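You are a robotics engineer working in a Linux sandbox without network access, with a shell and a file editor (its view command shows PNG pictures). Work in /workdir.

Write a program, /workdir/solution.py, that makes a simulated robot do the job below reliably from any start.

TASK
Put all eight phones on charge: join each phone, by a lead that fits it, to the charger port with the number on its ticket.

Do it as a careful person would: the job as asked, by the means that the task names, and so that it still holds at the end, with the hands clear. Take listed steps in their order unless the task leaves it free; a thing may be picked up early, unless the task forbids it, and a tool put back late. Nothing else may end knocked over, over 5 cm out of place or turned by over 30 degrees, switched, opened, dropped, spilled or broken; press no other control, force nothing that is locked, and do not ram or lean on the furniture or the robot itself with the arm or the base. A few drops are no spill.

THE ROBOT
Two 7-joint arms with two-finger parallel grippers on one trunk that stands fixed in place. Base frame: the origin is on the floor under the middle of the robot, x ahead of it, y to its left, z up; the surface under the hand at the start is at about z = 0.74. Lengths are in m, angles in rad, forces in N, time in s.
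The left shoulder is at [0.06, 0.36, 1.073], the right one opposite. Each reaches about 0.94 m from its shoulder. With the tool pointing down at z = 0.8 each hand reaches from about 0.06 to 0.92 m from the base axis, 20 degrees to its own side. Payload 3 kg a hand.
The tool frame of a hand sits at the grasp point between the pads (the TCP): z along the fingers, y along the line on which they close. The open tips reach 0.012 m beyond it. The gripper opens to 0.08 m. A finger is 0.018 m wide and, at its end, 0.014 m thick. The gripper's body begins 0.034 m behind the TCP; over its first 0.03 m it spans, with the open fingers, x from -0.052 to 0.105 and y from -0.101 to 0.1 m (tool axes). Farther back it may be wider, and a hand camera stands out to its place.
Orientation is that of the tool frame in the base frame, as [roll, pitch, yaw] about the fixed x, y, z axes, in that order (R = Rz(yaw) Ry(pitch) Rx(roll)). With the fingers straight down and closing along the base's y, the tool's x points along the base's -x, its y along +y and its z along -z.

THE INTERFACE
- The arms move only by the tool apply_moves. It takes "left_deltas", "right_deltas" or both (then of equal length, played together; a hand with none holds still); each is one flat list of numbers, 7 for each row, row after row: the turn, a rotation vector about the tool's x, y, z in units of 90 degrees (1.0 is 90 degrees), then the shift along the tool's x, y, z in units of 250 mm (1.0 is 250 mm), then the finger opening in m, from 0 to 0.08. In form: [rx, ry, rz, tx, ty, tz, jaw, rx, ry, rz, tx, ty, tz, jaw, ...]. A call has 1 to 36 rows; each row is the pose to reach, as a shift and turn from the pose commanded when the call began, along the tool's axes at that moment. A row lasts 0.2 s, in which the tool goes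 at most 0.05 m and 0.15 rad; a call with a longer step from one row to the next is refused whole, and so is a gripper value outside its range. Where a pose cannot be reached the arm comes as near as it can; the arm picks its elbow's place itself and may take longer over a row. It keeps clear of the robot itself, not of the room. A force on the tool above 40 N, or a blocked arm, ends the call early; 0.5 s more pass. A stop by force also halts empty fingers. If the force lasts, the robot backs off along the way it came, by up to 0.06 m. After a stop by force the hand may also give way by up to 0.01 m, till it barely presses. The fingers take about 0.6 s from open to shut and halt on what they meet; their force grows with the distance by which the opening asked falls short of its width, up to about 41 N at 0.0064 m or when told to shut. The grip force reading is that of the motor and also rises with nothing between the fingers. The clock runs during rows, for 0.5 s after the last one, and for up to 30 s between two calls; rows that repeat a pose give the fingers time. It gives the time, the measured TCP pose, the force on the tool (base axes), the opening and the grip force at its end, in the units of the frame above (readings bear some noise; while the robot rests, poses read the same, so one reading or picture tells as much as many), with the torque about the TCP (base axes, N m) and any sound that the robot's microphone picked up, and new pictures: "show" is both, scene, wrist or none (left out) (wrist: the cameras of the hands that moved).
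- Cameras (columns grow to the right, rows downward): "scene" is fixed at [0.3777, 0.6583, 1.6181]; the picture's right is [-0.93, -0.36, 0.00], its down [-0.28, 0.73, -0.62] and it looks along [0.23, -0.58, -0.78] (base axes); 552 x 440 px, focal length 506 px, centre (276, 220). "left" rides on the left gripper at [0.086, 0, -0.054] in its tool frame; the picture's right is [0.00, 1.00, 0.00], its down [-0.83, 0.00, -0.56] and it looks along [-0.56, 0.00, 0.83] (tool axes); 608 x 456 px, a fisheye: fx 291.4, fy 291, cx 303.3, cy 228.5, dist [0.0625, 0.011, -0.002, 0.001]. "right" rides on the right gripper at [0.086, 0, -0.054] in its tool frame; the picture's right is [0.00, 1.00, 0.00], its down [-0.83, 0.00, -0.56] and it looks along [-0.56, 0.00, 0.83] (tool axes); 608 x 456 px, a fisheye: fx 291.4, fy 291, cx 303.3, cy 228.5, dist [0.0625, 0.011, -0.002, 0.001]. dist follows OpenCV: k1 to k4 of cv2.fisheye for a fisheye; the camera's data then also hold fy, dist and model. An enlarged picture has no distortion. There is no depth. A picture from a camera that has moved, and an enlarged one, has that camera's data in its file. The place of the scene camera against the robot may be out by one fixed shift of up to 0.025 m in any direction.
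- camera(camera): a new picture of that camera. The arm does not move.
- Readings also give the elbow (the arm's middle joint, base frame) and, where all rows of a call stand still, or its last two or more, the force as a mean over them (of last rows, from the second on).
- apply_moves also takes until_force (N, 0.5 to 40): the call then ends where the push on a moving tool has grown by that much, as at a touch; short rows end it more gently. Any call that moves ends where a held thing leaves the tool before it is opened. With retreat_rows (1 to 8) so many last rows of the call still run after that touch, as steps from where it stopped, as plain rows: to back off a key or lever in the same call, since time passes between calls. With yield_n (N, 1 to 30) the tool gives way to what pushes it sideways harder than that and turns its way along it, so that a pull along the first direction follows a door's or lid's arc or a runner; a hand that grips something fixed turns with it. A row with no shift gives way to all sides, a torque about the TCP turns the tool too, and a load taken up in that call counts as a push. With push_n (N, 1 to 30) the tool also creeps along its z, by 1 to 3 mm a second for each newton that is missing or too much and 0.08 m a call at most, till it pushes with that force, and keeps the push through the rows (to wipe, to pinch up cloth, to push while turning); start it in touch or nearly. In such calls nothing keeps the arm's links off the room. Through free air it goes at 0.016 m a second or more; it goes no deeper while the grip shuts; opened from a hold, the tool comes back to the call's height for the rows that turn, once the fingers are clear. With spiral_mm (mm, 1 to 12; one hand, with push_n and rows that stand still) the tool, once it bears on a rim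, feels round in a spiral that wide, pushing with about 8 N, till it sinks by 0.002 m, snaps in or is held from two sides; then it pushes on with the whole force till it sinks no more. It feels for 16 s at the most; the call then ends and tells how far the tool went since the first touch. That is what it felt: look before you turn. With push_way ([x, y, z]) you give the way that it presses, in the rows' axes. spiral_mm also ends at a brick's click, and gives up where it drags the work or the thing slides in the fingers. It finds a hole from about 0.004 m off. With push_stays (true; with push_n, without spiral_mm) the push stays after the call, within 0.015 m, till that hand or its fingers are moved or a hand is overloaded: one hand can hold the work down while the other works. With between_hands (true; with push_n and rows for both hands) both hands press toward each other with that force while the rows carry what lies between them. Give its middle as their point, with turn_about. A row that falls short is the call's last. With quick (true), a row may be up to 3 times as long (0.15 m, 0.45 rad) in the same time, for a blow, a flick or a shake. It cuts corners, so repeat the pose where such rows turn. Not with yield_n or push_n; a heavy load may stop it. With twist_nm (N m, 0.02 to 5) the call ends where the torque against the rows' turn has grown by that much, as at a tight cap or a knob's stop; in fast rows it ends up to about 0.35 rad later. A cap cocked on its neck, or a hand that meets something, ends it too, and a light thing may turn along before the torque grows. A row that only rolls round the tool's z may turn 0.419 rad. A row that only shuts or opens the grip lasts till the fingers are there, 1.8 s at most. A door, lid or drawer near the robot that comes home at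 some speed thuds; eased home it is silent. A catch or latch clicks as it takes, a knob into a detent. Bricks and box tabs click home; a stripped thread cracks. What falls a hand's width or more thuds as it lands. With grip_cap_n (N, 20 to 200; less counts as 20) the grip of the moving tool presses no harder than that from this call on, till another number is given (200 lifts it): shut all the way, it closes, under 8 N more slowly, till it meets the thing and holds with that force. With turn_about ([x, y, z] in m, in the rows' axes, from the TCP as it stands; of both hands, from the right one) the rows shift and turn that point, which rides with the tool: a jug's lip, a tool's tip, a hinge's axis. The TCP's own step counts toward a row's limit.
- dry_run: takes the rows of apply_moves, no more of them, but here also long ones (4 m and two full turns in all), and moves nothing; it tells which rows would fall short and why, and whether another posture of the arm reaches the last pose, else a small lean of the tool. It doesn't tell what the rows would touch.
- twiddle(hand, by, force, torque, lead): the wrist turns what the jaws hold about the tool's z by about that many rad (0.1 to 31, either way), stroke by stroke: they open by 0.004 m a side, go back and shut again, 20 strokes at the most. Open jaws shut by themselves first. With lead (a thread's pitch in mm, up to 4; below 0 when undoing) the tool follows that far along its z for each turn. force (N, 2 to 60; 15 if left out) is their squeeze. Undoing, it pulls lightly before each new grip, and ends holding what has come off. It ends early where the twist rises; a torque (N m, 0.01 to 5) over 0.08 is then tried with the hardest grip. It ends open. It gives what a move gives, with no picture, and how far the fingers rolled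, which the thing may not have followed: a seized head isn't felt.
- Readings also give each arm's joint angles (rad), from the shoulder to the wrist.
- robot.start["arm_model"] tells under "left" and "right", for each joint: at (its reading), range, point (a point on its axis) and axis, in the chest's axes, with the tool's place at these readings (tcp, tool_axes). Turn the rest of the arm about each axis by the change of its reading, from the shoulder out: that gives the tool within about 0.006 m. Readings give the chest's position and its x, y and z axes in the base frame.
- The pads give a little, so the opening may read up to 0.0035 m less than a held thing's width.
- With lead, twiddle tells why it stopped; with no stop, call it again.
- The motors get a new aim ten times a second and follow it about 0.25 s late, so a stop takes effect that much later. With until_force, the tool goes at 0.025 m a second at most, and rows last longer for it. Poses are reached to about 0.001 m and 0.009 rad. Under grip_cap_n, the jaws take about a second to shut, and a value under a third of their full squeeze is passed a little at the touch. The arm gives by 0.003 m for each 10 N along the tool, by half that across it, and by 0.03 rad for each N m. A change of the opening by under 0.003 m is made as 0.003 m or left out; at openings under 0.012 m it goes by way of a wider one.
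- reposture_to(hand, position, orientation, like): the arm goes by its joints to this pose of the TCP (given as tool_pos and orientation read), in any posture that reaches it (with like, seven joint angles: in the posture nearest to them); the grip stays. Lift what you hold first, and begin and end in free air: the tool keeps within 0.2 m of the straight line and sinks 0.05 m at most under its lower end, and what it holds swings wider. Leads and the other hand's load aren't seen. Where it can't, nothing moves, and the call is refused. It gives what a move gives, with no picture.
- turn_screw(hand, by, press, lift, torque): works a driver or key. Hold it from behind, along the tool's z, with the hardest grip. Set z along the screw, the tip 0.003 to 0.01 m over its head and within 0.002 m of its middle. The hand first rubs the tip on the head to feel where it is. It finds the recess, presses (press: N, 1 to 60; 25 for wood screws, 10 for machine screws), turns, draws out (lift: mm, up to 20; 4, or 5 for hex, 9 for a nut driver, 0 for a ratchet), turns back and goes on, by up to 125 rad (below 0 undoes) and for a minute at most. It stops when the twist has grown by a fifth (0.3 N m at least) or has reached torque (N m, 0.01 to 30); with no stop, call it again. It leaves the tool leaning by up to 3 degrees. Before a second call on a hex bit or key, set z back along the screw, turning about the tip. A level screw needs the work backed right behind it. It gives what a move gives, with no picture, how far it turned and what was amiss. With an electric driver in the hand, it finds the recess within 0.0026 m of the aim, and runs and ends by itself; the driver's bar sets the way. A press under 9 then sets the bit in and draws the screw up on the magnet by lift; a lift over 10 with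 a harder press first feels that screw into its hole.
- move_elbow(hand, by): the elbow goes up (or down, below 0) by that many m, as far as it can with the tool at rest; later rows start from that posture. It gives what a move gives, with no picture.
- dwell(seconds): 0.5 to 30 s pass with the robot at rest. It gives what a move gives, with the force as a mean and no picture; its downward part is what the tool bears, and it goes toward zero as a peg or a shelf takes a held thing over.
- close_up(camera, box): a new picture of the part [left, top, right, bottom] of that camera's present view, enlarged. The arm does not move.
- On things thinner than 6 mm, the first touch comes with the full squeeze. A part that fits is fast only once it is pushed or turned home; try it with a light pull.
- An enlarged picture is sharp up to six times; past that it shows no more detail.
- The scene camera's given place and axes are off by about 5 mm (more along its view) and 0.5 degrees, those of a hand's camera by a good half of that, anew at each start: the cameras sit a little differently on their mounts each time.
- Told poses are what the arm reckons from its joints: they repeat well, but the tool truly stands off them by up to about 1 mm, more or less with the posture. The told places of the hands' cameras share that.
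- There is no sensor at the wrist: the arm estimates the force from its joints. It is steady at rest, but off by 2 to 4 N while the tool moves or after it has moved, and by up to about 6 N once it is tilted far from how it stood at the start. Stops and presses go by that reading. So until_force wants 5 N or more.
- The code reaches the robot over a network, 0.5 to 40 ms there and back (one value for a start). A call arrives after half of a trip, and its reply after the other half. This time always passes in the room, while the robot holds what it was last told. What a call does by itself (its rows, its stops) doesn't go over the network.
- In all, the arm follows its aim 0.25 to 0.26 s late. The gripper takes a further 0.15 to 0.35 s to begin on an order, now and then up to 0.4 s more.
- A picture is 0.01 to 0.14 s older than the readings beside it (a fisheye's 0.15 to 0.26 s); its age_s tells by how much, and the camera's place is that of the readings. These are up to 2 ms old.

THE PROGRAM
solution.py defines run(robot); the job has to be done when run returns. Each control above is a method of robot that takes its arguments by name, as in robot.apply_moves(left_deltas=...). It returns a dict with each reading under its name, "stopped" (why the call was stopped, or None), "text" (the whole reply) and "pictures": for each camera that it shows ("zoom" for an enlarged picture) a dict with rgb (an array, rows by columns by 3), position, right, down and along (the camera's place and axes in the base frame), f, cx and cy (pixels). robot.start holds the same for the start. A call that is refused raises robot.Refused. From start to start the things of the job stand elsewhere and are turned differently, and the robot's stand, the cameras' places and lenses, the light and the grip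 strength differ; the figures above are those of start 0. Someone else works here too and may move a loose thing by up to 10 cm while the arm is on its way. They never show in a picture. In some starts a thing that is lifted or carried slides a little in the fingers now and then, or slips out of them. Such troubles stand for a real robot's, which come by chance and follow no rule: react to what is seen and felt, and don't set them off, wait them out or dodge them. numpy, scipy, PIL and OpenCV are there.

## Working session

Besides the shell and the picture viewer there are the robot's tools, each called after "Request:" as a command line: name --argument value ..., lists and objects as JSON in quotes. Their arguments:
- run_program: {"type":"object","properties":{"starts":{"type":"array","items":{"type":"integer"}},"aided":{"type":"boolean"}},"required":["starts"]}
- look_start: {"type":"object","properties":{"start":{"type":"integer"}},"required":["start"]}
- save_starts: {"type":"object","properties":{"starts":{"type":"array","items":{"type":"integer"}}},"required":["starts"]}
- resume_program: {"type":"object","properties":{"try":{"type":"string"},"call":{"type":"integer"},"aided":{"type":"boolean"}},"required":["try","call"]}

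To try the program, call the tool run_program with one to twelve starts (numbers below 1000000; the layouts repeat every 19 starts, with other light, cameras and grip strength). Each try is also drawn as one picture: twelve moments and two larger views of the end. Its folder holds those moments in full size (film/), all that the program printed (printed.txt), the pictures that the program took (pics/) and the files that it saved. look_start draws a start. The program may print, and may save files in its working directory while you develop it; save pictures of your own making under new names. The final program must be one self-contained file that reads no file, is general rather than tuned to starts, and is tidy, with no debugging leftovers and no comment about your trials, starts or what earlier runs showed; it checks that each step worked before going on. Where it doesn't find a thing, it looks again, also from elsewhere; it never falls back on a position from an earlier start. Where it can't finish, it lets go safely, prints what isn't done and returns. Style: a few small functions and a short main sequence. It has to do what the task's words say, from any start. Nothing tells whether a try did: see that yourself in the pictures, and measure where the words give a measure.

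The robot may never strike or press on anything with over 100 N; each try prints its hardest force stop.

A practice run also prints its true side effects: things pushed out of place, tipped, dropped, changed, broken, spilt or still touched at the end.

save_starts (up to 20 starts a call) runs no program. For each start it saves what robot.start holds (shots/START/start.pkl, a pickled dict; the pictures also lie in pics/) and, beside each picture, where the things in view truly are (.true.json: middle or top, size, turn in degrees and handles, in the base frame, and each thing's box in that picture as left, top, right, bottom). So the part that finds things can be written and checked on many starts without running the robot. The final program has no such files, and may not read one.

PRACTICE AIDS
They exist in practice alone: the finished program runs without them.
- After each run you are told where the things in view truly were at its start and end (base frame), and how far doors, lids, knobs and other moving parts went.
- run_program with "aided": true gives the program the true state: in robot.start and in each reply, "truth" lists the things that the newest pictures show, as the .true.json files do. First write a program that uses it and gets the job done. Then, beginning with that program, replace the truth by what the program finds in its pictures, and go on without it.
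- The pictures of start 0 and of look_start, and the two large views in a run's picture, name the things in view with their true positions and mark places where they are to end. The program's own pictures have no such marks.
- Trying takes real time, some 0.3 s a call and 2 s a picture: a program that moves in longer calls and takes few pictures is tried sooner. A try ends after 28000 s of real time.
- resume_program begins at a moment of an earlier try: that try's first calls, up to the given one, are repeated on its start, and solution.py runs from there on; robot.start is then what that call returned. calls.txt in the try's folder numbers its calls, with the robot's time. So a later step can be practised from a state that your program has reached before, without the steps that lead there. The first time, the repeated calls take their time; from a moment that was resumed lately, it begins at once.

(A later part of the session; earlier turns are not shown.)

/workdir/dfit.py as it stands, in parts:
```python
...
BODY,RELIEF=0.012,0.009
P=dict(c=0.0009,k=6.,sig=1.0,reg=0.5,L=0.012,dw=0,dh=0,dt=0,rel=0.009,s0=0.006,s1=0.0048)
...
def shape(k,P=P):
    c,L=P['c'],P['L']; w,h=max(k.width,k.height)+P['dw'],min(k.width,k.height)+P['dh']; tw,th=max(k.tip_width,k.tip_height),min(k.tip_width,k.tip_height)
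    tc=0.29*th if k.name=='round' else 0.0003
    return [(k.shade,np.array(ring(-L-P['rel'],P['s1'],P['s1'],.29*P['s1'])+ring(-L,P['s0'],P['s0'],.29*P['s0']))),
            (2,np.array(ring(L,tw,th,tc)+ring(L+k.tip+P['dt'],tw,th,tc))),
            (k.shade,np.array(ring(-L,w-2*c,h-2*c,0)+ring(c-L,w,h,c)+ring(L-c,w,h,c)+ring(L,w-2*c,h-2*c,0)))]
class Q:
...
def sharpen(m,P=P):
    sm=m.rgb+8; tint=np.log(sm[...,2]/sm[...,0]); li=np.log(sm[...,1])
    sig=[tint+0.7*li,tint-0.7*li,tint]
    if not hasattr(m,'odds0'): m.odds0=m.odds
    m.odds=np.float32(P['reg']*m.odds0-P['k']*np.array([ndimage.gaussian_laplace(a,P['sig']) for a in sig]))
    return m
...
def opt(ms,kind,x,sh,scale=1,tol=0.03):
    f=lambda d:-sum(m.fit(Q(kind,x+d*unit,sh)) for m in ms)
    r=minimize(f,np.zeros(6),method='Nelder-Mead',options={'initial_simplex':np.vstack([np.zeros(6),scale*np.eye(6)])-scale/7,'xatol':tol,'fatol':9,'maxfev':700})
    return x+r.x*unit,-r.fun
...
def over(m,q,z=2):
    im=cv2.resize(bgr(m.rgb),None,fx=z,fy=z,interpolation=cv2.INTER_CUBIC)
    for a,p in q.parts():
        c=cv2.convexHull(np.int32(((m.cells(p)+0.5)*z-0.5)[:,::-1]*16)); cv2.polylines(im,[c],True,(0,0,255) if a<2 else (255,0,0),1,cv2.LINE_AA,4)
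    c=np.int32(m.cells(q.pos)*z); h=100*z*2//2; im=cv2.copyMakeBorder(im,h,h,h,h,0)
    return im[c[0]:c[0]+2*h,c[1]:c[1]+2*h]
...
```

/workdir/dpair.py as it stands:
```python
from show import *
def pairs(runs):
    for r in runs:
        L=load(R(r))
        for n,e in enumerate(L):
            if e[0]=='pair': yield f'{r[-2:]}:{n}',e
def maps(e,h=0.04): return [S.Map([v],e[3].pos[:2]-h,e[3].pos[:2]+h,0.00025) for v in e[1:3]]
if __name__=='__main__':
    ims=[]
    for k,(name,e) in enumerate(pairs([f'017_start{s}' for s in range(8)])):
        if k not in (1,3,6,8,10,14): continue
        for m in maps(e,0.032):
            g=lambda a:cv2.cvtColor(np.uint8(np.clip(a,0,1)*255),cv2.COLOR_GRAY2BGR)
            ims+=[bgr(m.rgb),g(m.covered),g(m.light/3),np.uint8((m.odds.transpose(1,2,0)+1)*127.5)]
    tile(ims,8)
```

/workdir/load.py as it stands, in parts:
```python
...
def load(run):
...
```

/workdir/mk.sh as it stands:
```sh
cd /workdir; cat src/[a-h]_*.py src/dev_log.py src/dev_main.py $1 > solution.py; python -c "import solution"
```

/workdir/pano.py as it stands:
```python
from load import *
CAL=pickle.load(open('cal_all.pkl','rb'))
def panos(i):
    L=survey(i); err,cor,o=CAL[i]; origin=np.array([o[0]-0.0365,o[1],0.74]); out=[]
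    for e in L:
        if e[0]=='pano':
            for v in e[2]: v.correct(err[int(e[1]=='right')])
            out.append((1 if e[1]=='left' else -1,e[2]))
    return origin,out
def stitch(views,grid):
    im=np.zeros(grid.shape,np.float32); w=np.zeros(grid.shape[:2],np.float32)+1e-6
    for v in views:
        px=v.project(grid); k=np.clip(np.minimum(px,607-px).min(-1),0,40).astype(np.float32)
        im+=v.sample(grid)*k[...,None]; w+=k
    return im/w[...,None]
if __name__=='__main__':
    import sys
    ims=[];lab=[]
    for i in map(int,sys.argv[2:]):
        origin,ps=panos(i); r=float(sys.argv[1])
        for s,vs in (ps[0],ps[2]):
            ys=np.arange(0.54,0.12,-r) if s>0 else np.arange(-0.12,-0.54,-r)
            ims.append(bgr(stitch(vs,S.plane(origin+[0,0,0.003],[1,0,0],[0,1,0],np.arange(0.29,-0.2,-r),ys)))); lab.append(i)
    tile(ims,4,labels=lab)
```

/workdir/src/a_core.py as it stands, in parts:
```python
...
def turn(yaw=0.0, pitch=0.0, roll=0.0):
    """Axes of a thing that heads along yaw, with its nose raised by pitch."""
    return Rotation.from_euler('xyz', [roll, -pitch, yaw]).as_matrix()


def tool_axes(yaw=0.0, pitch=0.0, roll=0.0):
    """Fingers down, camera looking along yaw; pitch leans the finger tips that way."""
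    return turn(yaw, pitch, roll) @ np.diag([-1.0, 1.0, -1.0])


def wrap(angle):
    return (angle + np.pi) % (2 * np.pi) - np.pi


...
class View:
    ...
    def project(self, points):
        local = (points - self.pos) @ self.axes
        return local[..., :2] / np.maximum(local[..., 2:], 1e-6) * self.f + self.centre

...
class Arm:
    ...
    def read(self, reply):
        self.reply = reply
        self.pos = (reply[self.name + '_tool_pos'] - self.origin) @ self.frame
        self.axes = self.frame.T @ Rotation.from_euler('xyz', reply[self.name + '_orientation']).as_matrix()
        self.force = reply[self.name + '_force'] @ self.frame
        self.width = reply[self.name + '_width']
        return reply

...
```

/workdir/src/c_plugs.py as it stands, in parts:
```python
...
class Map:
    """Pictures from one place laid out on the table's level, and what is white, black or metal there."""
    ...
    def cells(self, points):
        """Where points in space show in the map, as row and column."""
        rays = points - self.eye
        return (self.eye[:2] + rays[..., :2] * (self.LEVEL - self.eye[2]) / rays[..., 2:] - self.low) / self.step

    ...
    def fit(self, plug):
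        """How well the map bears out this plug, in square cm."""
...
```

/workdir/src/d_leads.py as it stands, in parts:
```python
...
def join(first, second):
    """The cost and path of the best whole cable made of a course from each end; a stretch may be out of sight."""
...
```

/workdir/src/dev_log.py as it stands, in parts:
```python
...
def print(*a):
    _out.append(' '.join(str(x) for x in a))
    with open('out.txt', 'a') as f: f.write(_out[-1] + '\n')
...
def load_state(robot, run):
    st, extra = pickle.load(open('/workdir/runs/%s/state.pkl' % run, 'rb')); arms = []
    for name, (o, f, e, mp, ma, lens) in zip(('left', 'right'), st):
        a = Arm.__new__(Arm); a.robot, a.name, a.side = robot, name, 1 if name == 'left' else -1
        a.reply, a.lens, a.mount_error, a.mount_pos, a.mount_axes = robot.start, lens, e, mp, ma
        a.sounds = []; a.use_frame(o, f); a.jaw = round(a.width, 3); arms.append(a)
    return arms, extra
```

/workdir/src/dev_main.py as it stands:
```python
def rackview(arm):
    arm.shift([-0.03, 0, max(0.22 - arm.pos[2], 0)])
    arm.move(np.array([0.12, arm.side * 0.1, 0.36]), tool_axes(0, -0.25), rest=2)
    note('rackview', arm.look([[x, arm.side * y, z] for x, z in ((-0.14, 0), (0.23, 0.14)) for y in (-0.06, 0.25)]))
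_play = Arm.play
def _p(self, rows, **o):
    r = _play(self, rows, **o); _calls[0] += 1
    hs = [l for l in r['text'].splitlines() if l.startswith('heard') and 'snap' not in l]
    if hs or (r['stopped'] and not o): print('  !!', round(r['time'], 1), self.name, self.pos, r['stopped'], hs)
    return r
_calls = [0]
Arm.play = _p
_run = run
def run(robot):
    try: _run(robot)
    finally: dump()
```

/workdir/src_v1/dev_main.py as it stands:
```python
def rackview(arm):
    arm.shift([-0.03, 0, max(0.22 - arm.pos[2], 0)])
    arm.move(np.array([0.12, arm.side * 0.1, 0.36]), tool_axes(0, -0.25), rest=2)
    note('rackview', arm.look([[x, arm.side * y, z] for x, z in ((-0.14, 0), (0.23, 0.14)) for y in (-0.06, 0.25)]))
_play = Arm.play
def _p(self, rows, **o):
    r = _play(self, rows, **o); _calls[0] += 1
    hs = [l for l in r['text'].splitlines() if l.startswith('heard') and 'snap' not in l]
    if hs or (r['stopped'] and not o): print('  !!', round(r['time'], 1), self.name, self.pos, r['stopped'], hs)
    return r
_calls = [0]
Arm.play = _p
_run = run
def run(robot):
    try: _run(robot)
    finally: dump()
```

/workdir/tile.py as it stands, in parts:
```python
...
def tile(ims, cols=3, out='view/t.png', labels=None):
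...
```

```bash
cd /workdir; cat dplugs.py | head -40; echo ----; cat dover.py; echo ----; cat ik.py; python - <<'E'
import pickle,glob
s=pickle.load(open(sorted(glob.glob('/workdir/shots/*/start.pkl'))[0],'rb'))
for j in s['arm_model']['left']['joints'] if isinstance(s['arm_model']['left'],dict) and 'joints' in s['arm_model']['left'] else [s['arm_model']['left']]: print(j)
E
```

```text
from pano import *
import time
def mask_fingers(m):
    m.odds[:,(m.grid[...,0]>0.19)&(abs(m.grid[...,1])>0.41)]=-0.3
    return m
def old_map(i,k,step=0.0005):
    o,ps=panos(i); s,vs=ps[k]
    for v in vs: v.pos=v.pos-o
    return mask_fingers(S.Map(vs,[-0.2,0.12 if s>0 else -0.54],[0.3,0.54 if s>0 else -0.12],step))
def draw(m,plugs=(),paths=(),scale=0.5,marks=()):
    im=bgr(m.rgb)
    for p in plugs:
        for sh,c in p.parts():
            cv2.polylines(im,[cv2.convexHull(np.int32(m.cells(c)[:,::-1]*16))],True,{'A':(0,0,255),'C':(0,255,0),'round':(255,255,0)}[p.kind.name],max(1,int(0.8/scale)),cv2.LINE_AA,4)
    for k,q in enumerate(paths):
        cv2.polylines(im,[np.int32((q[:,:2]-m.low)[:,::-1]/m.step*16)],False,[(0,0,255),(0,200,0),(255,0,0),(255,0,255),(0,255,255),(255,255,0)][k%6],max(1,int(0.8/scale)),cv2.LINE_AA,4)
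    for q in marks: cv2.circle(im,tuple(int(a) for a in (np.array(q[:2])-m.low)[::-1]/m.step),int(4/scale),(0,255,255),max(1,int(1/scale)))
    im=np.ascontiguousarray(cv2.resize(im,None,fx=scale,fy=scale,interpolation=cv2.INTER_AREA)[::-1,::-1])
    for p in plugs:
        r,c=m.cells(p.pos)*scale; cv2.putText(im,'%.1f'%getattr(p,'score',0),(int(im.shape[1]-c+10),int(im.shape[0]-r)),0,0.4,(0,255,255),1)
    return im
if __name__=='__main__':
    import sys
    ims=[]
    for i in map(int,sys.argv[1:]):
        for k in (0,2):
            t=time.time(); m=old_map(i,k); ps=m.plugs(); print(i,k,len(ps),round(time.time()-t,1),' '.join(p.kind.name[0]+'%.1f'%p.score for p in ps)); ims.append(draw(m,ps))
    tile(ims,4)
----
from dplugs import *
import sys
np.set_printoptions(precision=1)
ims=[];lab=[]
for i in map(int,sys.argv[1:]):
    for k in (0,2):
        m=old_map(i,k); ps=m.plugs(); ls=S.find_leads(m,ps); u=S.burdens(m,ls); print(i,k,u)
        for c,a,b,mine,other,za,zb in m.marks:
            if ls[a].plugs[0].kind.shade!=ls[b].plugs[0].kind.shade: continue
            g=S.plane([*c,0],[1,0,0],[0,1,0],S.span(0.015,0.0002),S.span(0.015,0.0002))
            im=bgr(np.dstack([S.ndimage.map_coordinates(m.rgb[...,ch],((g[...,:2]-m.low)/m.step).transpose(2,0,1),order=1) for ch in range(3)]))
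            z=za if mine<other else zb
            for q in (z[0],z[-1]): cv2.circle(im,tuple(np.int32((q-c+0.015)[::-1]/0.0002)),2,(0,0,255),-1)
            ims.append(im); lab.append('%d.%d %.2f %.2f'%(i,k,min(mine,other),max(mine,other)))
tile(ims,11,labels=lab)
----
from pano import *
from scipy.spatial.transform import Rotation as Ro
def model(i,name):
    st=pickle.load(open(f'/workdir/shots/{i}/start.pkl','rb')); m=dict(st['arm_model'][name]); m['joints']=[{k:m[k][j] for k in('at','range','point','axis')} for j in range(7)]; return st,m
def fk(st,m,q):
    J=m['joints'] if isinstance(m,dict) and 'joints' in m else m
    R=np.eye(3); p=np.zeros(3)
    for j,a in zip(J,q):
        r=Ro.from_rotvec(np.array(j['axis'])*(a-j['at'])).as_matrix(); pt=np.array(j['point'])
        p=p+R@(pt-r@pt); R=R@r
    C=np.array(st['chest axes']).T
    return np.array(st['chest position'])+C@(p+R@np.array(m['tcp'])), C@R@np.array(m['tool_axes']).T
def ik(st,m,pos,axes,q0=None):
    J=m['joints']; lo,hi=np.array([j['range'] for j in J]).T; q0=np.array([j['at'] for j in J]) if q0 is None else q0
    def f(q):
        p,R=fk(st,m,q); return np.r_[p-pos,0.2*Ro.from_matrix(R@axes.T).as_rotvec(),1e-4*(q-q0)]
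    r=S.least_squares(f,q0,bounds=(lo+.03,hi-.03)); return np.linalg.norm(r.fun[:6]),r.x
if __name__=='__main__':
    st,m=model(0,'left'); print(fk(st,m,m['at']),st['left_tool_pos']); print([j['range'] for j in m['joints']])
    for i in range(19):
        o=CAL[i][2]; o=np.array([o[0]-0.0365,o[1],0.74]); out=[]
        for name,s in(('left',1),('right',-1)):
            st,m=model(i,name)
            for P in([0.212,s*0.016,0.144],[0.212,s*0.048,0.144],[0.26,s*0.3,0.0125]):
                for pitch in (0,5,10,15,20,25,30):
                    e,q=ik(st,m,o+P,S.tool_axes(0,np.radians(pitch)))
                    if e<3e-4 and q[3]>0.55: break
                out.append(f'{pitch:2d}({q[3]:.2f})')
        print(i,o[:2],*out)
{'at': [0.19181, 0.23475, 0.08849, 1.64585, -0.02164, 1.26187, 0.28466], 'range': [[-2.86234, 2.86234], [-1.72788, 1.72788], [-2.86234, 2.86234], [0.10472, 3.03687], [-2.86234, 2.86234], [-0.57596, 3.12414], [-3.64774, 2.07694]], 'point': [[0.06, 0.36, 0.0], [0.06, 0.36, 0.0], [0.1322, 0.346, 0.3073], [0.2092, 0.3236, 0.2882], [0.5849, 0.2156, 0.25], [0.5849, 0.2156, 0.25], [0.6694, 0.191, 0.1431]], 'axis': [[0.0, 0.0, -1.0], [0.1906, 0.9817, 0.0], [-0.2284, 0.0443, -0.9726], [0.2742, 0.9615, -0.0206], [-0.9144, 0.2673, 0.304], [0.2806, 0.9598, 0.0001], [0.0, -0.0001, 1.0]], 'slides': [False, False, False, False, False, False, False], 'tcp': [0.6694, 0.191, 0.043], 'tool_axes': [[-1.0, -0.0003, 0.0], [-0.0003, 1.0, 0.0001], [0.0, 0.0001, -1.0]]}
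```

```bash
cd /workdir; python - <<'E'
import json,glob,numpy as np
np.set_printoptions(precision=3,suppress=True)
fs=sorted(glob.glob('runs/015_start22/pics/*_zoom.json'),key=lambda f:int(f.split('/')[-1].split('_')[0]))
for f in fs[64:84:2]:
    j=json.load(open(f)); print(f.split('/')[-1],{k:np.array(j[k]) for k in ('position','along')})
E
grep -n "" runs/017_start2/calls.txt | sed -n 40,75p | cut -c1-200; grep -A1 -B3 '!!' runs/017_start2/out.txt | head; grep -n 'did not get' -B4 runs/017_start2/out.txt | cut -c1-170 | head -40
```

```text
199_zoom.json {'position': array([0.521, 0.262, 1.211]), 'along': array([ 0.241, -0.005, -0.971])}
209_zoom.json {'position': array([0.505, 0.393, 0.862]), 'along': array([ 0.52 , -0.208, -0.828])}
220_zoom.json {'position': array([ 0.481, -0.03 ,  0.929]), 'along': array([ 0.56 ,  0.002, -0.828])}
224_zoom.json {'position': array([0.521, 0.261, 1.211]), 'along': array([ 0.248,  0.004, -0.969])}
226_zoom.json {'position': array([0.521, 0.26 , 1.211]), 'along': array([ 0.248,  0.004, -0.969])}
236_zoom.json {'position': array([0.521, 0.164, 0.862]), 'along': array([ 0.38 ,  0.415, -0.827])}
247_zoom.json {'position': array([0.598, 0.007, 0.984]), 'along': array([ 0.561,  0.004, -0.828])}
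250_zoom.json {'position': array([0.521, 0.262, 1.209]), 'along': array([ 0.246, -0.002, -0.969])}
252_zoom.json {'position': array([0.521, 0.262, 1.209]), 'along': array([ 0.246, -0.002, -0.969])}
269_zoom.json {'position': array([0.237, 0.329, 0.894]), 'along': array([ 0.568, -0.019, -0.823])}
40:40 52.1 s close_up
41:41 53.5 s apply_moves
42:42 56.5 s apply_moves
43:43 56.5 s close_up
44:44 56.5 s close_up
45:45 56.5 s close_up
46:46 56.6 s close_up
47:47 65.9 s apply_moves
48:48 67.4 s apply_moves
49:49 68.3 s apply_moves
50:50 69.8 s apply_moves
51:51 71.5 s apply_moves
52:52 72.4 s apply_moves
53:53 74.8 s apply_moves
54:54 75.5 s apply_moves
55:55 76.8 s apply_moves
56:56 78.5 s apply_moves
57:57 79.8 s apply_moves
58:58 81.0 s apply_moves
59:59 81.8 s apply_moves
60:60 81.8 s close_up
61:61 81.8 s close_up
62:62 81.8 s close_up
63:63 81.9 s close_up
64:64 87.5 s apply_moves
65:65 88.3 s apply_moves
66:66 89.5 s apply_moves
67:67 90.2 s apply_moves
68:68 90.3 s close_up
69:69 90.3 s close_up
70:70 90.3 s close_up
71:71 90.3 s close_up
72:72 99.3 s apply_moves
73:73 100.9 s apply_moves
74:74 101.6 s apply_moves
75:75 102.8 s apply_moves
10-choices [0.5, 0.5, 0.5]
11-a cable offers no place to grip it; looking again
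12-#7 leads [('A!-', 37), ('A!-', 36), ('A!-', 40), ('A!-', 40), ('A!-', 40), ('A!-', 26), ('A!-', 26), ('A!-', 28), ('A!-', 25), ('-r', 24), ('A-', 23), ('A-', 32)] 12
13-choices [0.5, 0.5, 2.4, 6.5, 1.6, 3.5, 0.5, 3.2, 2.0, 0.8, 0.5, 2.0]
14:the right hand did not get to [-0.092 -0.191  0.16 ]: out of reach; looking again
15-#8 leads [('A!-', 39), ('A!-', 36), ('A!-', 40), ('A-', 34), ('A!-', 23), ('A!-', 40), ('A-', 27), ('A-', 22), ('A!-', 20)] 10
16-choices [1.0, 3.5, 3.0, 0.5, 3.5, 5.4, 3.5, 1.6, 0.5]
17:the right hand did not get to [-0.034 -0.398  0.16 ]: out of reach; looking again
18-#9 leads [('A!-', 40), ('A!-', 40), ('A!-', 26), ('A!-', 30), ('A!-', 40), ('A!-', 38), ('A!-', 40), ('A!-', 21)] 10
19-choices [0.5, 3.7, 0.5, 0.5, 4.9, 7.7, 0.7, 0.5]
20:the right hand did not get to [-0.105 -0.186  0.16 ]: out of reach; looking again
```

```bash
cd /workdir; sed -n 6,9p runs/017_start2/out.txt | cut -c1-150; cat > src/x_exp8.py <<'E'

def dry(arm, *poses):
    rows = [[*(arm.axes.T @ Rotation.from_matrix(ax @ arm.axes.T).as_rotvec() / (np.pi / 2)), *(arm.axes.T @ (np.array(p) - arm.pos) / 0.25), 0.03] for p, ax in poses]
    return arm.robot.dry_run(**{arm.name + '_deltas': np.ravel(rows).tolist()})

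def run(robot):
    arms, numbers = load_state(robot, '017_start2'); arm = arms[1]
    print(arm.origin, arm.pos, robot.start['text'])
    r = dry(arm, (arm.pos + [0, 0, 0.1], arm.axes), ([0.11, -0.335, 0.39], tool_axes(0, -0.35))); print(r.keys(), r['text'])
    r = robot.reposture_to(hand='right', position=(arm.origin + [0.11, -0.335, 0.3]).tolist(), orientation=[np.pi, 0, np.pi], like=[0.056, -0.356, -0.014, 2.199, -0.005, 1.299, 0.044]); arm.read(r); print(r['text'])
    for z in (0.013, 0.06, 0.16):
        for yaw in (-1.5, 0, 1.5):
            line = []
            for y in (-0.45, -0.35, -0.25, -0.15, -0.05, 0.05):
                xs = np.arange(0.04, -0.2, -0.02)
                r = dry(arm, ([0.1, y, z], tool_axes(yaw)), *[([x, y, z], tool_axes(yaw)) for x in xs])
                line.append(r['text'][:160].replace('\n', ' '))
            print(z, yaw, *line, sep='\n  ') if 0 else print(z, yaw, '\n  ' + '\n  '.join(line))
E
sh mk.sh src/x_exp8.py
```

```text
choices [1.0, 6.0, 4.0, 2.4]
drag plan 4.9 [ 0.226+0.j    -0.043-0.276j  0.038+0.j    -0.15 -0.4j    0.39 +0.j   ]
cable 0.0123 0.0017
#6 leads [('A!-', 24), ('A!-', 20), ('A!-', 26)] 4
```

Request:
resume_program --try "017_start2" --call 59

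```text
start 2: the program ran to its end; ended at 88 s after 56 calls; force stops 1, the hardest at 40 N; side effects: none; picture: runs/018_start2/film.png
truly, at the start (base frame, m): short white lead middle [0.449, 0.317, 0.744]; white usb a plug middle [0.608, 0.315, 0.744], turned -93.0 degrees; white usb c plug middle [0.539, 0.29, 0.744], turned -95.0 degrees; short white lead middle [0.396, -0.32, 0.743]; white usb a plug middle [0.556, -0.298, 0.744], turned -83.0 degrees; white usb c plug middle [0.487, -0.333, 0.743], turned -88.0 degrees; short black lead middle [0.368, 0.449, 0.742]; black usb a plug middle [0.525, 0.42, 0.744], turned -105.0 degrees; black round plug middle [0.454, 0.406, 0.745], turned -105.0 degrees; short white lead middle [0.469, -0.333, 0.742]; white usb a plug middle [0.628, -0.305, 0.744], turned -85.0 degrees; white usb c plug middle [0.559, -0.345, 0.743], turned -82.0 degrees; short white lead middle [0.419, 0.343, 0.744]; white usb a plug middle [0.568, 0.379, 0.744], turned -90.0 degrees; white usb c plug middle [0.52, 0.335, 0.745], turned -81.0 degrees; short black lead middle [0.403, -0.238, 0.742]
truly, at the end (base frame, m): short white lead middle [0.449, 0.317, 0.744]; white usb a plug middle [0.608, 0.315, 0.744], turned -93.0 degrees; white usb c plug middle [0.539, 0.29, 0.744], turned -95.0 degrees; short white lead middle [0.292, -0.4, 0.742]; white usb a plug middle [0.419, -0.312, 0.745], turned -54.0 degrees; white usb c plug middle [0.378, -0.351, 0.745], turned -55.0 degrees; short black lead middle [0.368, 0.449, 0.742]; black usb a plug middle [0.525, 0.42, 0.744], turned -105.0 degrees; black round plug middle [0.454, 0.406, 0.745], turned -105.0 degrees; short white lead middle [0.465,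 -0.339, 0.742]; white usb a plug middle [0.624, -0.305, 0.744], turned -84.0 degrees; white usb c plug middle [0.555, -0.346, 0.743], turned -81.0 degrees; short white lead middle [0.419, 0.343, 0.744]; white usb a plug middle [0.568, 0.379, 0.744], turned -90.0 degrees; white usb c plug middle [0.52, 0.335, 0.745], turned -81.0 degrees; short black lead middle [0.403, -0.238, 0.742]
```

```bash
cd /workdir; cut -c1-260 runs/018_start2/out.txt | head -90
```

```text
[ 0.3738 -0.0252  0.74  ] [-0.1483 -0.4003  0.0441] time: 81.8
left_tool_pos: [0.4206, 0.4497, 1.1001]
left_orientation: [3.138, -0.002, 3.141]
left_force: [0.7, -0.7, -1.0]
left_torque: [0.02, 0.06, 0.14]
left_width: 0.0799
left_gripper_force: 0.1
left_joint angles: [0.099, -0.599, -0.302, 2.545, -0.185, 1.182, -0.08]
left_elbow: [-0.0498, 0.396, 1.3782]
right_tool_pos: [0.2243, -0.4251, 0.7841]
right_orientation: [-3.136, -0.002, -2.756]
right_force: [-0.9, -0.4, -0.6]
right_torque: [-0.13, -0.09, -0.12]
right_width: 0.0303
right_gripper_force: 0.1
right_joint angles: [-2.749, -0.133, 2.854, 3.032, 2.058, 0.037, -2.339]
right_elbow: [0.1801, -0.336, 1.3759]
right hand out of reach, approached as far as the arm can: row 1 (row 1: joint 3, 4 at its end (1 is at the shoulder); short by 0.038 m and 0.052 rad)
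right joints allow a turn about the tool's z of: [0.175, 0.0]
chest position: [0.0, 0.0001, 1.0731]
chest axes: [[1.0, 0.0, 0.0], [0.0, 1.0, 0.0], [0.0, 0.0, 1.0]]
stops so far: 1, the hardest at 40 N
dict_keys(['stopped', 'text', 'right hand would fall short', 'pictures']) right hand would fall short: row 1, 2 (row 1: joint 3, 4 at its end (1 is at the shoulder); short by 0.099 m and 0.0 rad; another posture of the arm reaches the last pose)
time: 86.7
left_tool_pos: [0.4206, 0.4497, 1.1]
left_orientation: [3.138, -0.002, 3.141]
left_force: [0.5, 0.0, -0.7]
left_torque: [-0.01, 0.03, 0.1]
left_width: 0.0799
left_gripper_force: 0.0
left_joint angles: [0.099, -0.599, -0.302, 2.545, -0.185, 1.182, -0.08]
left_elbow: [-0.0498, 0.396, 1.3782]
right_tool_pos: [0.4838, -0.3598, 1.0404]
right_orientation: [-3.14, 0.0, -3.14]
right_force: [-1.2, -1.1, -0.9]
right_torque: [-0.02, -0.03, -0.08]
right_width: 0.0303
right_gripper_force: 0.2
right_joint angles: [-0.257, -0.347, 0.248, 2.513, 0.101, 0.967, -0.08]
right_elbow: [0.0341, -0.3319, 1.397]
chest position: [0.0, 0.0001, 1.0731]
chest axes: [[1.0, 0.0, 0.0], [0.0, 1.0, 0.0], [0.0, 0.0, 1.0]]
stops so far: 1, the hardest at 40 N
0.013 -1.5 
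  every row is in reach
  right hand would fall short: row 10, 11, 12, 13 (row 10: the arm would meet the robot's body; short by 0.01 m and 0.0 rad; no clear posture reaches the last pos
  right hand would fall short: row 11, 12, 13 (row 11: joint 4, 6 at its end (1 is at the shoulder); short by 0.021 m and 0.0 rad; no clear posture reaches the la
  every row is in reach
  every row is in reach
  every row is in reach
0.013 0 
  every row is in reach
  right hand would fall short: row 10, 11, 12, 13 (row 10: the arm would meet the robot's body; short by 0.018 m and 0.0 rad; no clear posture reaches the last po
  right hand would fall short: row 11, 12, 13 (row 11: the arm would meet the robot's body; short by 0.009 m and 0.0 rad; no clear posture reaches the last pose f
  every row is in reach
  every row is in reach
  every row is in reach
0.013 1.5 
  every row is in reach
  right hand would fall short: row 10, 11, 12, 13 (row 10: the arm would meet the robot's body; short by 0.01 m and 0.0 rad; no clear posture reaches the last pos
  right hand would fall short: row 12, 13 (row 12: the arm would meet the robot's body; short by 0.019 m and 0.0 rad; no clear posture reaches the last pose from 
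  every row is in reach
  every row is in reach
  every row is in reach
0.06 -1.5 
  right hand would fall short: row 10, 11, 12, 13 (row 10: joint 4 at its end (1 is at the shoulder); short by 0.015 m and 0.0 rad; another posture of the arm rea
  right hand would fall short: row 8, 9, 10, 11, 12, 13 (row 8: joint 4 at its end (1 is at the shoulder); short by 0.004 m and 0.0 rad; no clear posture reaches 
  right hand would fall short: row 9, 10, 11, 12, 13 (row 9: joint 4 at its end (1 is at the shoulder); short by 0.008 m and 0.0 rad; no clear posture reaches the
  right hand would fall short: row 13 (row 13: joint 4 at its end (1 is at the shoulder); short by 0.016 m and 0.0 rad; another posture of the arm reaches the las
  every row is in reach
  every row is in reach
0.06 0 
  right hand would fall short: row 10, 11, 12, 13 (row 10: joint 4 at its end (1 is at the shoulder); short by 0.015 m and 0.0 rad; another posture of the arm rea
  right hand would fall short: row 8, 9, 10, 11, 12, 13 (row 8: joint 4 at its end (1 is at the shoulder); short by 0.004 m and 0.0 rad; no clear posture reaches 
  right hand would fall short: row 9, 10, 11, 12, 13 (row 9: joint 4 at its end (1 is at the shoulder); short by 0.008 m and 0.0 rad; no clear posture reaches the
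  right hand would fall short: row 13 (row 13: joint 4 at its end (1 is at the shoulder); short by 0.014 m and 0.0 rad; another posture of the arm reaches the las
  every row is in reach
  every row is in reach
0.06 1.5 
  right hand would fall short: row 10, 11, 12, 13 (row 10: joint 4 at its end (1 is at the shoulder); short by 0.017 m and 0.0 rad; another posture of the arm rea
  right hand would fall short: row 8, 9, 10, 11, 12, 13 (row 8: joint 4 at its end (1 is at the shoulder); short by 0.004 m and 0.0 rad; no clear posture reaches 
  right hand would fall short: row 9, 10, 11, 12, 13 (row 9: joint 4 at its end (1 is at the shoulder); short by 0.01 m and 0.0 rad; no clear posture reaches the 
  right hand would fall short: row 13 (row 13: joint 4 at its end (1 is at the shoulder); short by 0.014 m and 0.0 rad; another posture of the arm reaches the las
  every row is in reach
  every row is in reach
0.16 -1.5 
  right hand would fall short: row 9, 10, 11, 12, 13 (row 9: joint 2, 4 at its end (1 is at the shoulder); short by 0.016 m and 0.0 rad; another posture of the ar
  right hand would fall short: row 7, 8, 9, 10, 11, 12, 13 (row 7: joint 4 at its end (1 is at the shoulder); short by 0.005 m and 0.0 rad; no clear posture reach
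  right hand would fall short: row 8, 9, 10, 11, 12, 13 (row 8: joint 2, 4 at its end (1 is at the shoulder); short by 0.007 m and 0.0 rad; another posture of the
  right hand would fall short: row 11, 12, 13 (row 11: joint 4 at its end (1 is at the shoulder); short by 0.005 m and 0.0 rad; another posture of the arm reaches
```

```bash
cd /workdir
cat > dhand.py <<'E'
from dfit import *
P.update(c=0.0011,L=0.0118,dt=-0.0006,s0=0.0055,s1=0.0044)
def hands(runs):
    for r in runs:
        L=load(R(r))
        for n,e in enumerate(L):
            if e[0]=='hand': yield f'{r[-2:]}:{n}',e
class H:
    def __init__(s,kind,pos,axes,sh): s.kind,s.pos,s.axes,s.sh=kind,pos,axes,sh
    def parts(s): return [(a,s.pos+p@s.axes.T) for a,p in s.sh]
def job(a):
    name,(_,v,kind,pos,axes,tip)=a
    PP=dict(P,reg=0.15,sig=1.2)
    if kind.name=='round': PP.update(dw=-0.001,dh=-0.001,c=0.0015)
    sh=shape(kind,PP)
    m=S.Map.__new__(S.Map); m.eye=v.pos; m.low=np.zeros(2); m.step=1
    c=m.cells(pos+axes@[0,0,0.008])
    ot=S.on_table; S.on_table=lambda p,m=0:np.ones(p.shape[:-1],bool)
    m=S.Map([v],c-0.07,c+0.07,0.0004); S.on_table=ot
    sharpen(m,PP)
    base=axes@np.diag([-1,1,-1.])
    def plug(x):
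        ax=base@S.turn(0,x[2]*0.08); mid=pos+axes@(tip+[BODY+kind.tip,0,0])+base@[x[0]*1e-3,x[3]*3e-4,x[1]*1e-3]
        return H(kind,mid,ax,sh)
    out=[]
    for p0 in (0,-3,2):
        r=minimize(lambda x:-m.fit(plug(x)),[0,0,p0,0],method='Nelder-Mead',options={'initial_simplex':np.array([0,0,p0,0])+np.vstack([np.zeros(4),1.5*np.eye(4)])-.3,'xatol':0.03,'fatol':9}); out.append((r.fun,tuple(r.x)))
    f,x=min(out); x=np.array(x); q=plug(x)
    t=(q.pos+q.axes[:,0]*(BODY+kind.tip)-pos)@axes-tip
    print(name,kind.name,kind.shade,'tip dx dz',(t[[0,2]]*-1e3).round(1),'pitch',round(np.degrees(x[2]*.08),1),'score',round(-f,1),round(m.fit(plug(np.zeros(4))),1))
    im=over(m,q,1); return np.ascontiguousarray(im[::-1,::-1])
if __name__=='__main__':
    cv2.setNumThreads(1)
    D=list(hands(sys.argv[1:]))
    ims=[job(d) for d in D]
    tile(ims,10,labels=[n for n,_ in D])
E
python dhand.py 015_start20 015_start21 017_start1 017_start2 017_start6
```

```text
20:14 round 1 tip dx dz [ 2.5 -3.1] pitch -2.8 score 2.4 1.9
20:21 A 1 tip dx dz [ 51.7 -73.2] pitch -30.8 score 0.1 -3.4
20:26 C 0 tip dx dz [ -7.9 -51.2] pitch -48.5 score -0.1 -1.7
20:31 A 0 tip dx dz [ 2005.6 -1675. ] pitch 587.3 score 0.0 -2.7
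20:40 C 0 tip dx dz [  875.4 -1477. ] pitch -237.3 score -0.0 -1.9
20:47 A 0 tip dx dz [ -1.6 -35.4] pitch -46.7 score -0.2 -9.0
20:52 C 0 tip dx dz [ 49.2 -62. ] pitch -38.2 score -0.0 -1.0
20:57 A 0 tip dx dz [-14.1   6.1] pitch 53.9 score 1.1 -1.4
20:83 C 0 tip dx dz [ 11.1 -33.9] pitch -41.7 score -0.0 -1.1
21:14 round 1 tip dx dz [ 0.  -8.9] pitch -16.9 score 1.0 0.2
21:19 round 1 tip dx dz [ 1.5 -3.2] pitch -6.7 score 1.9 1.1
21:24 round 1 tip dx dz [ 0.6 -5. ] pitch -16.2 score 1.5 0.9
21:29 round 1 tip dx dz [ 0.1 -5.1] pitch -20.7 score 1.3 0.5
21:36 round 1 tip dx dz [ 19.5 -23.3] pitch -20.8 score 0.3 -0.6
21:41 round 1 tip dx dz [  5.8 -14.1] pitch -23.4 score 0.7 0.0
21:46 round 1 tip dx dz [  6.4 -16.9] pitch -28.8 score 0.4 -0.3
21:54 round 1 tip dx dz [-2.  -2.4] pitch -7.2 score 1.3 0.3
21:98 C 0 tip dx dz [ 86774.  -45900.4] pitch 143.6 score -0.0 -1.9
21:135 A 0 tip dx dz [ 24590.  -30963.3] pitch -50.3 score -0.0 -2.8
21:140 C 0 tip dx dz [ 2311.  -2672.7] pitch 132.5 score -0.0 -1.8
21:145 A 0 tip dx dz [-0.7  2.6] pitch 58.0 score 2.3 0.3
21:150 C 0 tip dx dz [ 119.5 -155.9] pitch -43.6 score 0.0 -1.7
t1:8 A 0 tip dx dz [ -8.7 -32.8] pitch -46.4 score -0.6 -5.3
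t1:20 A 1 tip dx dz [  2.5 -15.6] pitch -39.6 score -1.0 -3.8
t2:17 A 1 tip dx dz [ -0.5 -17.1] pitch -37.2 score -0.8 -3.2
t6:6 A 0 tip dx dz [-9.7  4.3] pitch 54.3 score 1.0 -1.3
t6:18 A 1 tip dx dz [ 1421.  -1128.8] pitch -33.9 score 0.0 -3.1
```

View /workdir/view/t.png

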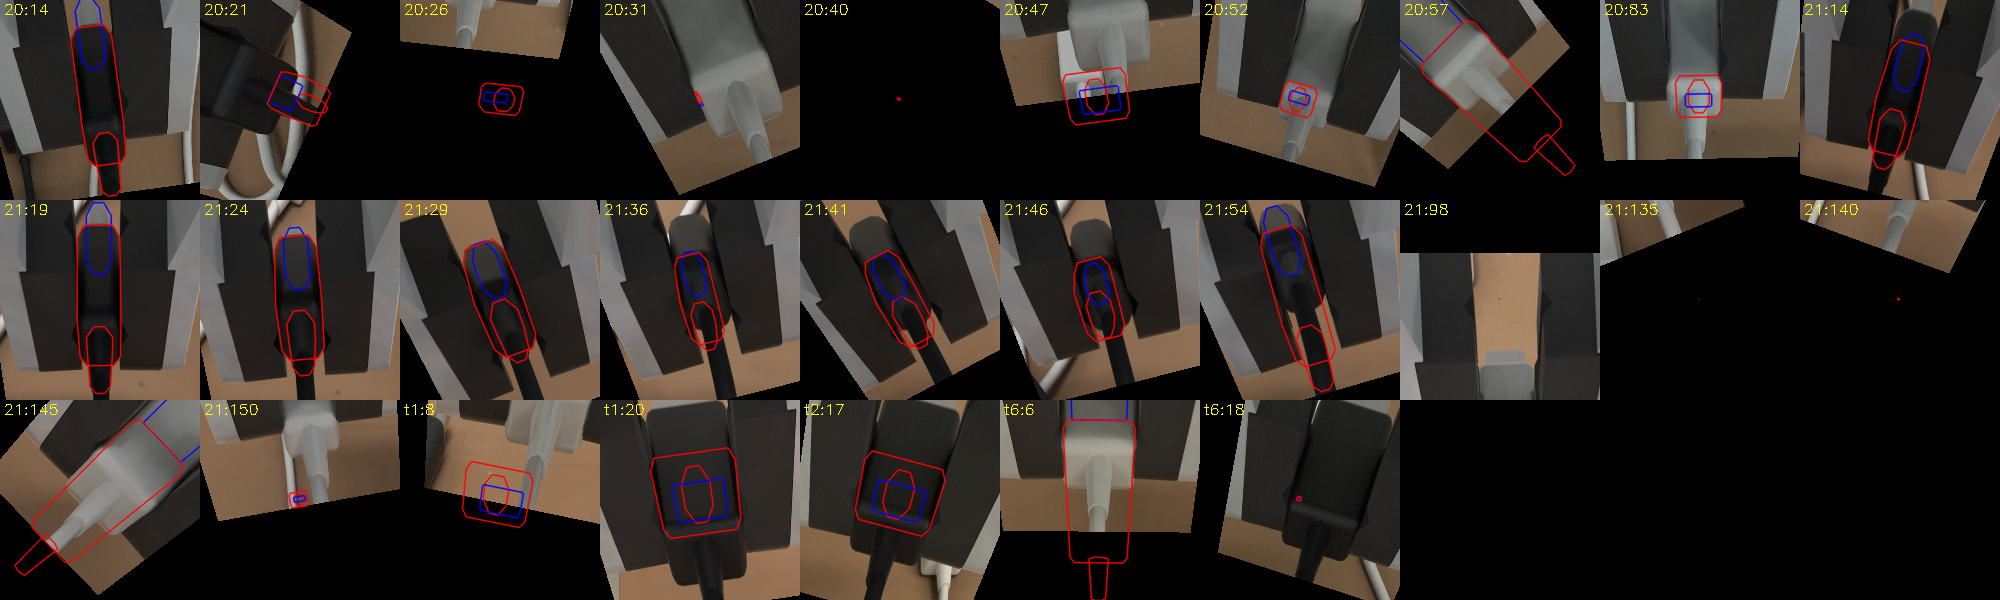

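```bash
cd /workdir; cat > dedge.py <<'E'
from dfit import *
from dhand import hands,H
P.update(c=0.0011,L=0.0118,dt=-0.0006,s0=0.0055,s1=0.0044)
def kshape(kind):
    PP=dict(P)
    if kind.name=='round': PP.update(dw=-0.001,dh=-0.001,c=0.0015)
    return shape(kind,PP)
class Edges:
    def __init__(s,view,near,blur):
        s.view=view; s.step=0.00025; s.scale=np.linalg.norm(near-view.pos)/view.f/s.step
        rgb=cv2.resize(np.float32(view.rgb),None,fx=s.scale,fy=s.scale,interpolation=cv2.INTER_AREA); s.rgb=rgb
        lg=np.log(rgb+8); tint=lg[...,2]-lg[...,0]; li=lg[...,1]; sg=blur/s.step
        s.odds=np.float32([-6*sg**0.7*ndimage.gaussian_laplace(a,sg) for a in (tint+0.7*li,tint-0.7*li,tint)]); s.light=li
    def cells(s,p): return ((s.view.project(p)+0.5)*s.scale-0.5)[...,::-1]
    fit=S.Map.fit
def nm(f,x,size,tol):
    n=len(x); r=minimize(f,x,method='Nelder-Mead',options={'initial_simplex':x+size*(np.vstack([np.zeros(n),np.eye(n)])-1/(n+1)),'xatol':tol,'fatol':9}); return r.fun,r.x
def padded(v):
    v2=copy.copy(v); v2.rgb=cv2.copyMakeBorder(v.rgb,200,200,200,200,cv2.BORDER_REPLICATE); v2.centre=v.centre+200; return v2
import copy
def hjob(a):
    name,(_,v,kind,pos,axes,tip)=a; sh=kshape(kind); base=axes@np.diag([-1,1,-1.]); v=padded(v)
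    def plug(x):
        ax=base@S.turn(0,x[2]*0.08); mid=pos+axes@(tip+[BODY+kind.tip,0,0])+base@[x[0]*1e-3,x[3]*3e-4,x[1]*1e-3]
        return H(kind,mid,ax,sh)
    prior=lambda x:0.002*(x[0]**2+x[1]**2+x[2]**2+10*x[3]**2)
    m=Edges(v,pos,0.0006); out=[nm(lambda x:prior(x)-m.fit(plug(x)),np.array([0,z0,p0,0.]),1.5,0.1) for z0,p0 in ((0,0),(4,-3),(0,2))]
    m=Edges(v,pos,0.00025); f,x=min((nm(lambda x:prior(x)-m.fit(plug(x)),o[1],0.5,0.03) for o in out),key=lambda o:o[0]); q=plug(x)
    t=(q.pos+q.axes[:,0]*(BODY+kind.tip)-pos)@axes-tip
    print(name,kind.name,kind.shade,'tip dx dz',(t[[0,2]]*-1e3).round(1),'pitch',round(np.degrees(x[2]*.08),1),'score',round(-f,1),round(m.fit(plug(np.zeros(4))),1))
    return np.ascontiguousarray(over(m,q,2)[::-1,::-1][60:-60,100:-100])
def pjob(a):
    name,e=a; plug=e[3]; k=next(q for q in S.KINDS if (q.name,q.shade)==(plug.kind.name,plug.kind.shade)); sh=kshape(k); out=[]
    ms=[Edges(v,plug.pos,0.001) for v in e[1:3]]
    for roll in ((0,.8) if k.name=='round' else (0,.8,-.8,1.57)):
        x,s=opt(ms,k,np.array([*plug.pos[:2],k.height/2+0.002,plug.heading,0,roll]),sh,2,0.15); out.append(x)
    ms=[Edges(v,plug.pos,0.0003) for v in e[1:3]]
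    out=[opt(ms,k,x,sh,0.7,0.1) for x in out]; x,s=max(out,key=lambda o:o[1]); x,s=opt(ms,k,x,sh,0.4); q=Q(k,x,sh)
    low=min(p[:,2].min() for _,p in q.parts())
    print(name,k.name,'d',((x[:2]-e[3].pos[:2])*1e3).round(1),'z %.1f low %.1f'%(x[2]*1e3,low*1e3),'ang',np.degrees([S.wrap(x[3]-e[3].heading),x[4],x[5]]).round(1),round(s,1),[round(float(o[1]),1) for o in out])
    return [cv2.resize(over(m,q),None,fx=.6,fy=.6,interpolation=cv2.INTER_AREA) for m in ms]
if __name__=='__main__':
    cv2.setNumThreads(1)
    if sys.argv[1]=='h':
        D=list(hands(sys.argv[2:])); tile([hjob(d) for d in D],10,labels=[n for n,_ in D])
    else:
        D=list(pairs([f'017_start{s}' for s in range(8)])); tile([i for d in D for i in pjob(d)],8,labels=[n for n,_ in D for _ in (0,1)])
E
python dedge.py p; python dedge.py h 015_start20 015_start21 017_start1 017_start2 017_start6
```

```text
t0:10 C d [-0.4  0.7] z 5.2 low -0.3 ang [ 0.3 -2.4 20. ] 0.9 [0.9, 0.9, 0.9, 0.9]
t0:22 C d [ 0.4 -0.4] z 5.9 low 0.2 ang [ -0.4   0.2 147.1] 0.8 [0.7, 0.7, 0.8, 0.8]
t1:12 C d [0.1 0. ] z 2.4 low -1.3 ang [ -0.9   0.7 179.2] 0.9 [0.9, 0.7, 0.9, 0.9]
t1:24 round d [ 0.2 -0.1] z 4.7 low -0.4 ang [ 0.4 -2.2 86.1] 0.4 [0.4, 0.4]
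t2:21 round d [ 0.2 -0.5] z 6.9 low 1.5 ang [ 0.2 -4.3 92. ] 0.4 [0.4, 0.4]
t3:14 C d [-0.1 -1.4] z 4.0 low -0.4 ang [ 0.1 -4.8 -0.8] 0.9 [0.9, 0.7, 0.9, 0.4]
t3:26 C d [ 1.  -0.5] z 5.9 low 1.5 ang [ 0.1 -4.2 -2.1] 0.8 [0.8, 0.8, 0.6, 0.7]
t4:10 C d [ 0.  -0.9] z 3.9 low 0.2 ang [-0.4 -0.5 -1. ] 0.8 [0.8, 0.7, 0.8, 0.4]
t4:24 C d [1.  2.4] z 6.7 low 0.4 ang [ 1.4  0.4 97.5] 0.9 [0.5, 0.9, 0.5, 0.9]
t5:10 C d [ 1.  -0.8] z 3.4 low -0.7 ang [-0.3 -3.2 -0.6] 0.9 [0.9, 0.7, 0.9, 0.5]
t5:22 C d [ 0.9 -0.2] z 6.0 low 2.3 ang [ 0.  -0.  -1.6] 0.8 [0.8, 0.8, 0.7, 0.5]
t6:10 C d [ 0.2 -0.7] z 2.7 low -0.9 ang [-0.7  0.3  0.3] 0.9 [0.9, 0.7, 0.9, 0.5]
t6:22 round d [-0.6  0.5] z 6.1 low 0.4 ang [-0.3 -2.3 20.2] 0.4 [0.4, 0.3]
t7:10 C d [-0.3 -0.5] z 6.9 low 2.3 ang [-0.4 -4.8  2.1] 0.8 [0.8, 0.6, 0.8, 0.6]
t7:22 C d [ 0.3 -0.4] z 3.9 low 0.4 ang [ 0.2 -0.1  0.4] 0.9 [0.9, 0.9, 0.7, 0.6]
20:14 round 1 tip dx dz [ 1.  -2.3] pitch -3.4 score 0.2 0.1
20:21 A 1 tip dx dz [ 0.9 -1.3] pitch -8.8 score 0.2 0.1
20:26 C 0 tip dx dz [ 0.8 -0.4] pitch -0.5 score 0.1 0.1
20:31 A 0 tip dx dz [ 1.1 -1.7] pitch -3.4 score 0.1 0.1
20:40 C 0 tip dx dz [ 0.7 -0.1] pitch -0.6 score 0.1 0.1
20:47 A 0 tip dx dz [0.  0.6] pitch 2.1 score 0.1 0.1
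20:52 C 0 tip dx dz [ 0.9 -0.4] pitch -0.8 score 0.1 0.1
20:57 A 0 tip dx dz [ 1.7 -1.4] pitch -0.9 score 0.1 0.1
20:83 C 0 tip dx dz [ 0.6 -0.6] pitch -1.8 score 0.1 0.1
21:14 round 1 tip dx dz [ 0.3 -0.5] pitch 0.9 score 0.1 0.0
21:19 round 1 tip dx dz [ 1.  -2.8] pitch -6.4 score 0.1 0.0
21:24 round 1 tip dx dz [0.1 5.2] pitch 9.4 score 0.1 0.0
21:29 round 1 tip dx dz [-0.   0.6] pitch 2.4 score 0.0 0.0
21:36 round 1 tip dx dz [-0.3 -0.1] pitch -0.8 score 0.0 0.0
21:41 round 1 tip dx dz [-1.1  1.5] pitch 6.1 score 0.0 0.0
21:46 round 1 tip dx dz [-0.1  1.8] pitch 6.9 score 0.1 0.0
21:54 round 1 tip dx dz [-1.5 -2.8] pitch -6.9 score 0.0 -0.1
21:98 C 0 tip dx dz [-1.6  1.4] pitch 4.7 score 0.1 0.1
21:135 A 0 tip dx dz [ 1.1 -0.3] pitch -1.5 score 0.2 0.1
21:140 C 0 tip dx dz [-0.6  0.1] pitch -2.3 score 0.1 0.1
21:145 A 0 tip dx dz [-0.6  0. ] pitch -3.5 score 0.1 0.1
21:150 C 0 tip dx dz [-0.3  2.2] pitch 2.3 score 0.1 0.1
t1:8 A 0 tip dx dz [-0.   0.2] pitch 2.1 score 0.1 0.1
t1:20 A 1 tip dx dz [ 1.1 -0.8] pitch -8.0 score 0.2 0.1
t2:17 A 1 tip dx dz [ 0.5 -0.9] pitch -1.9 score 0.2 0.1
t6:6 A 0 tip dx dz [ 1.6 -0.1] pitch -1.3 score 0.1 0.0
t6:18 A 1 tip dx dz [-1.  -0.4] pitch -1.6 score 0.2 0.1
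```

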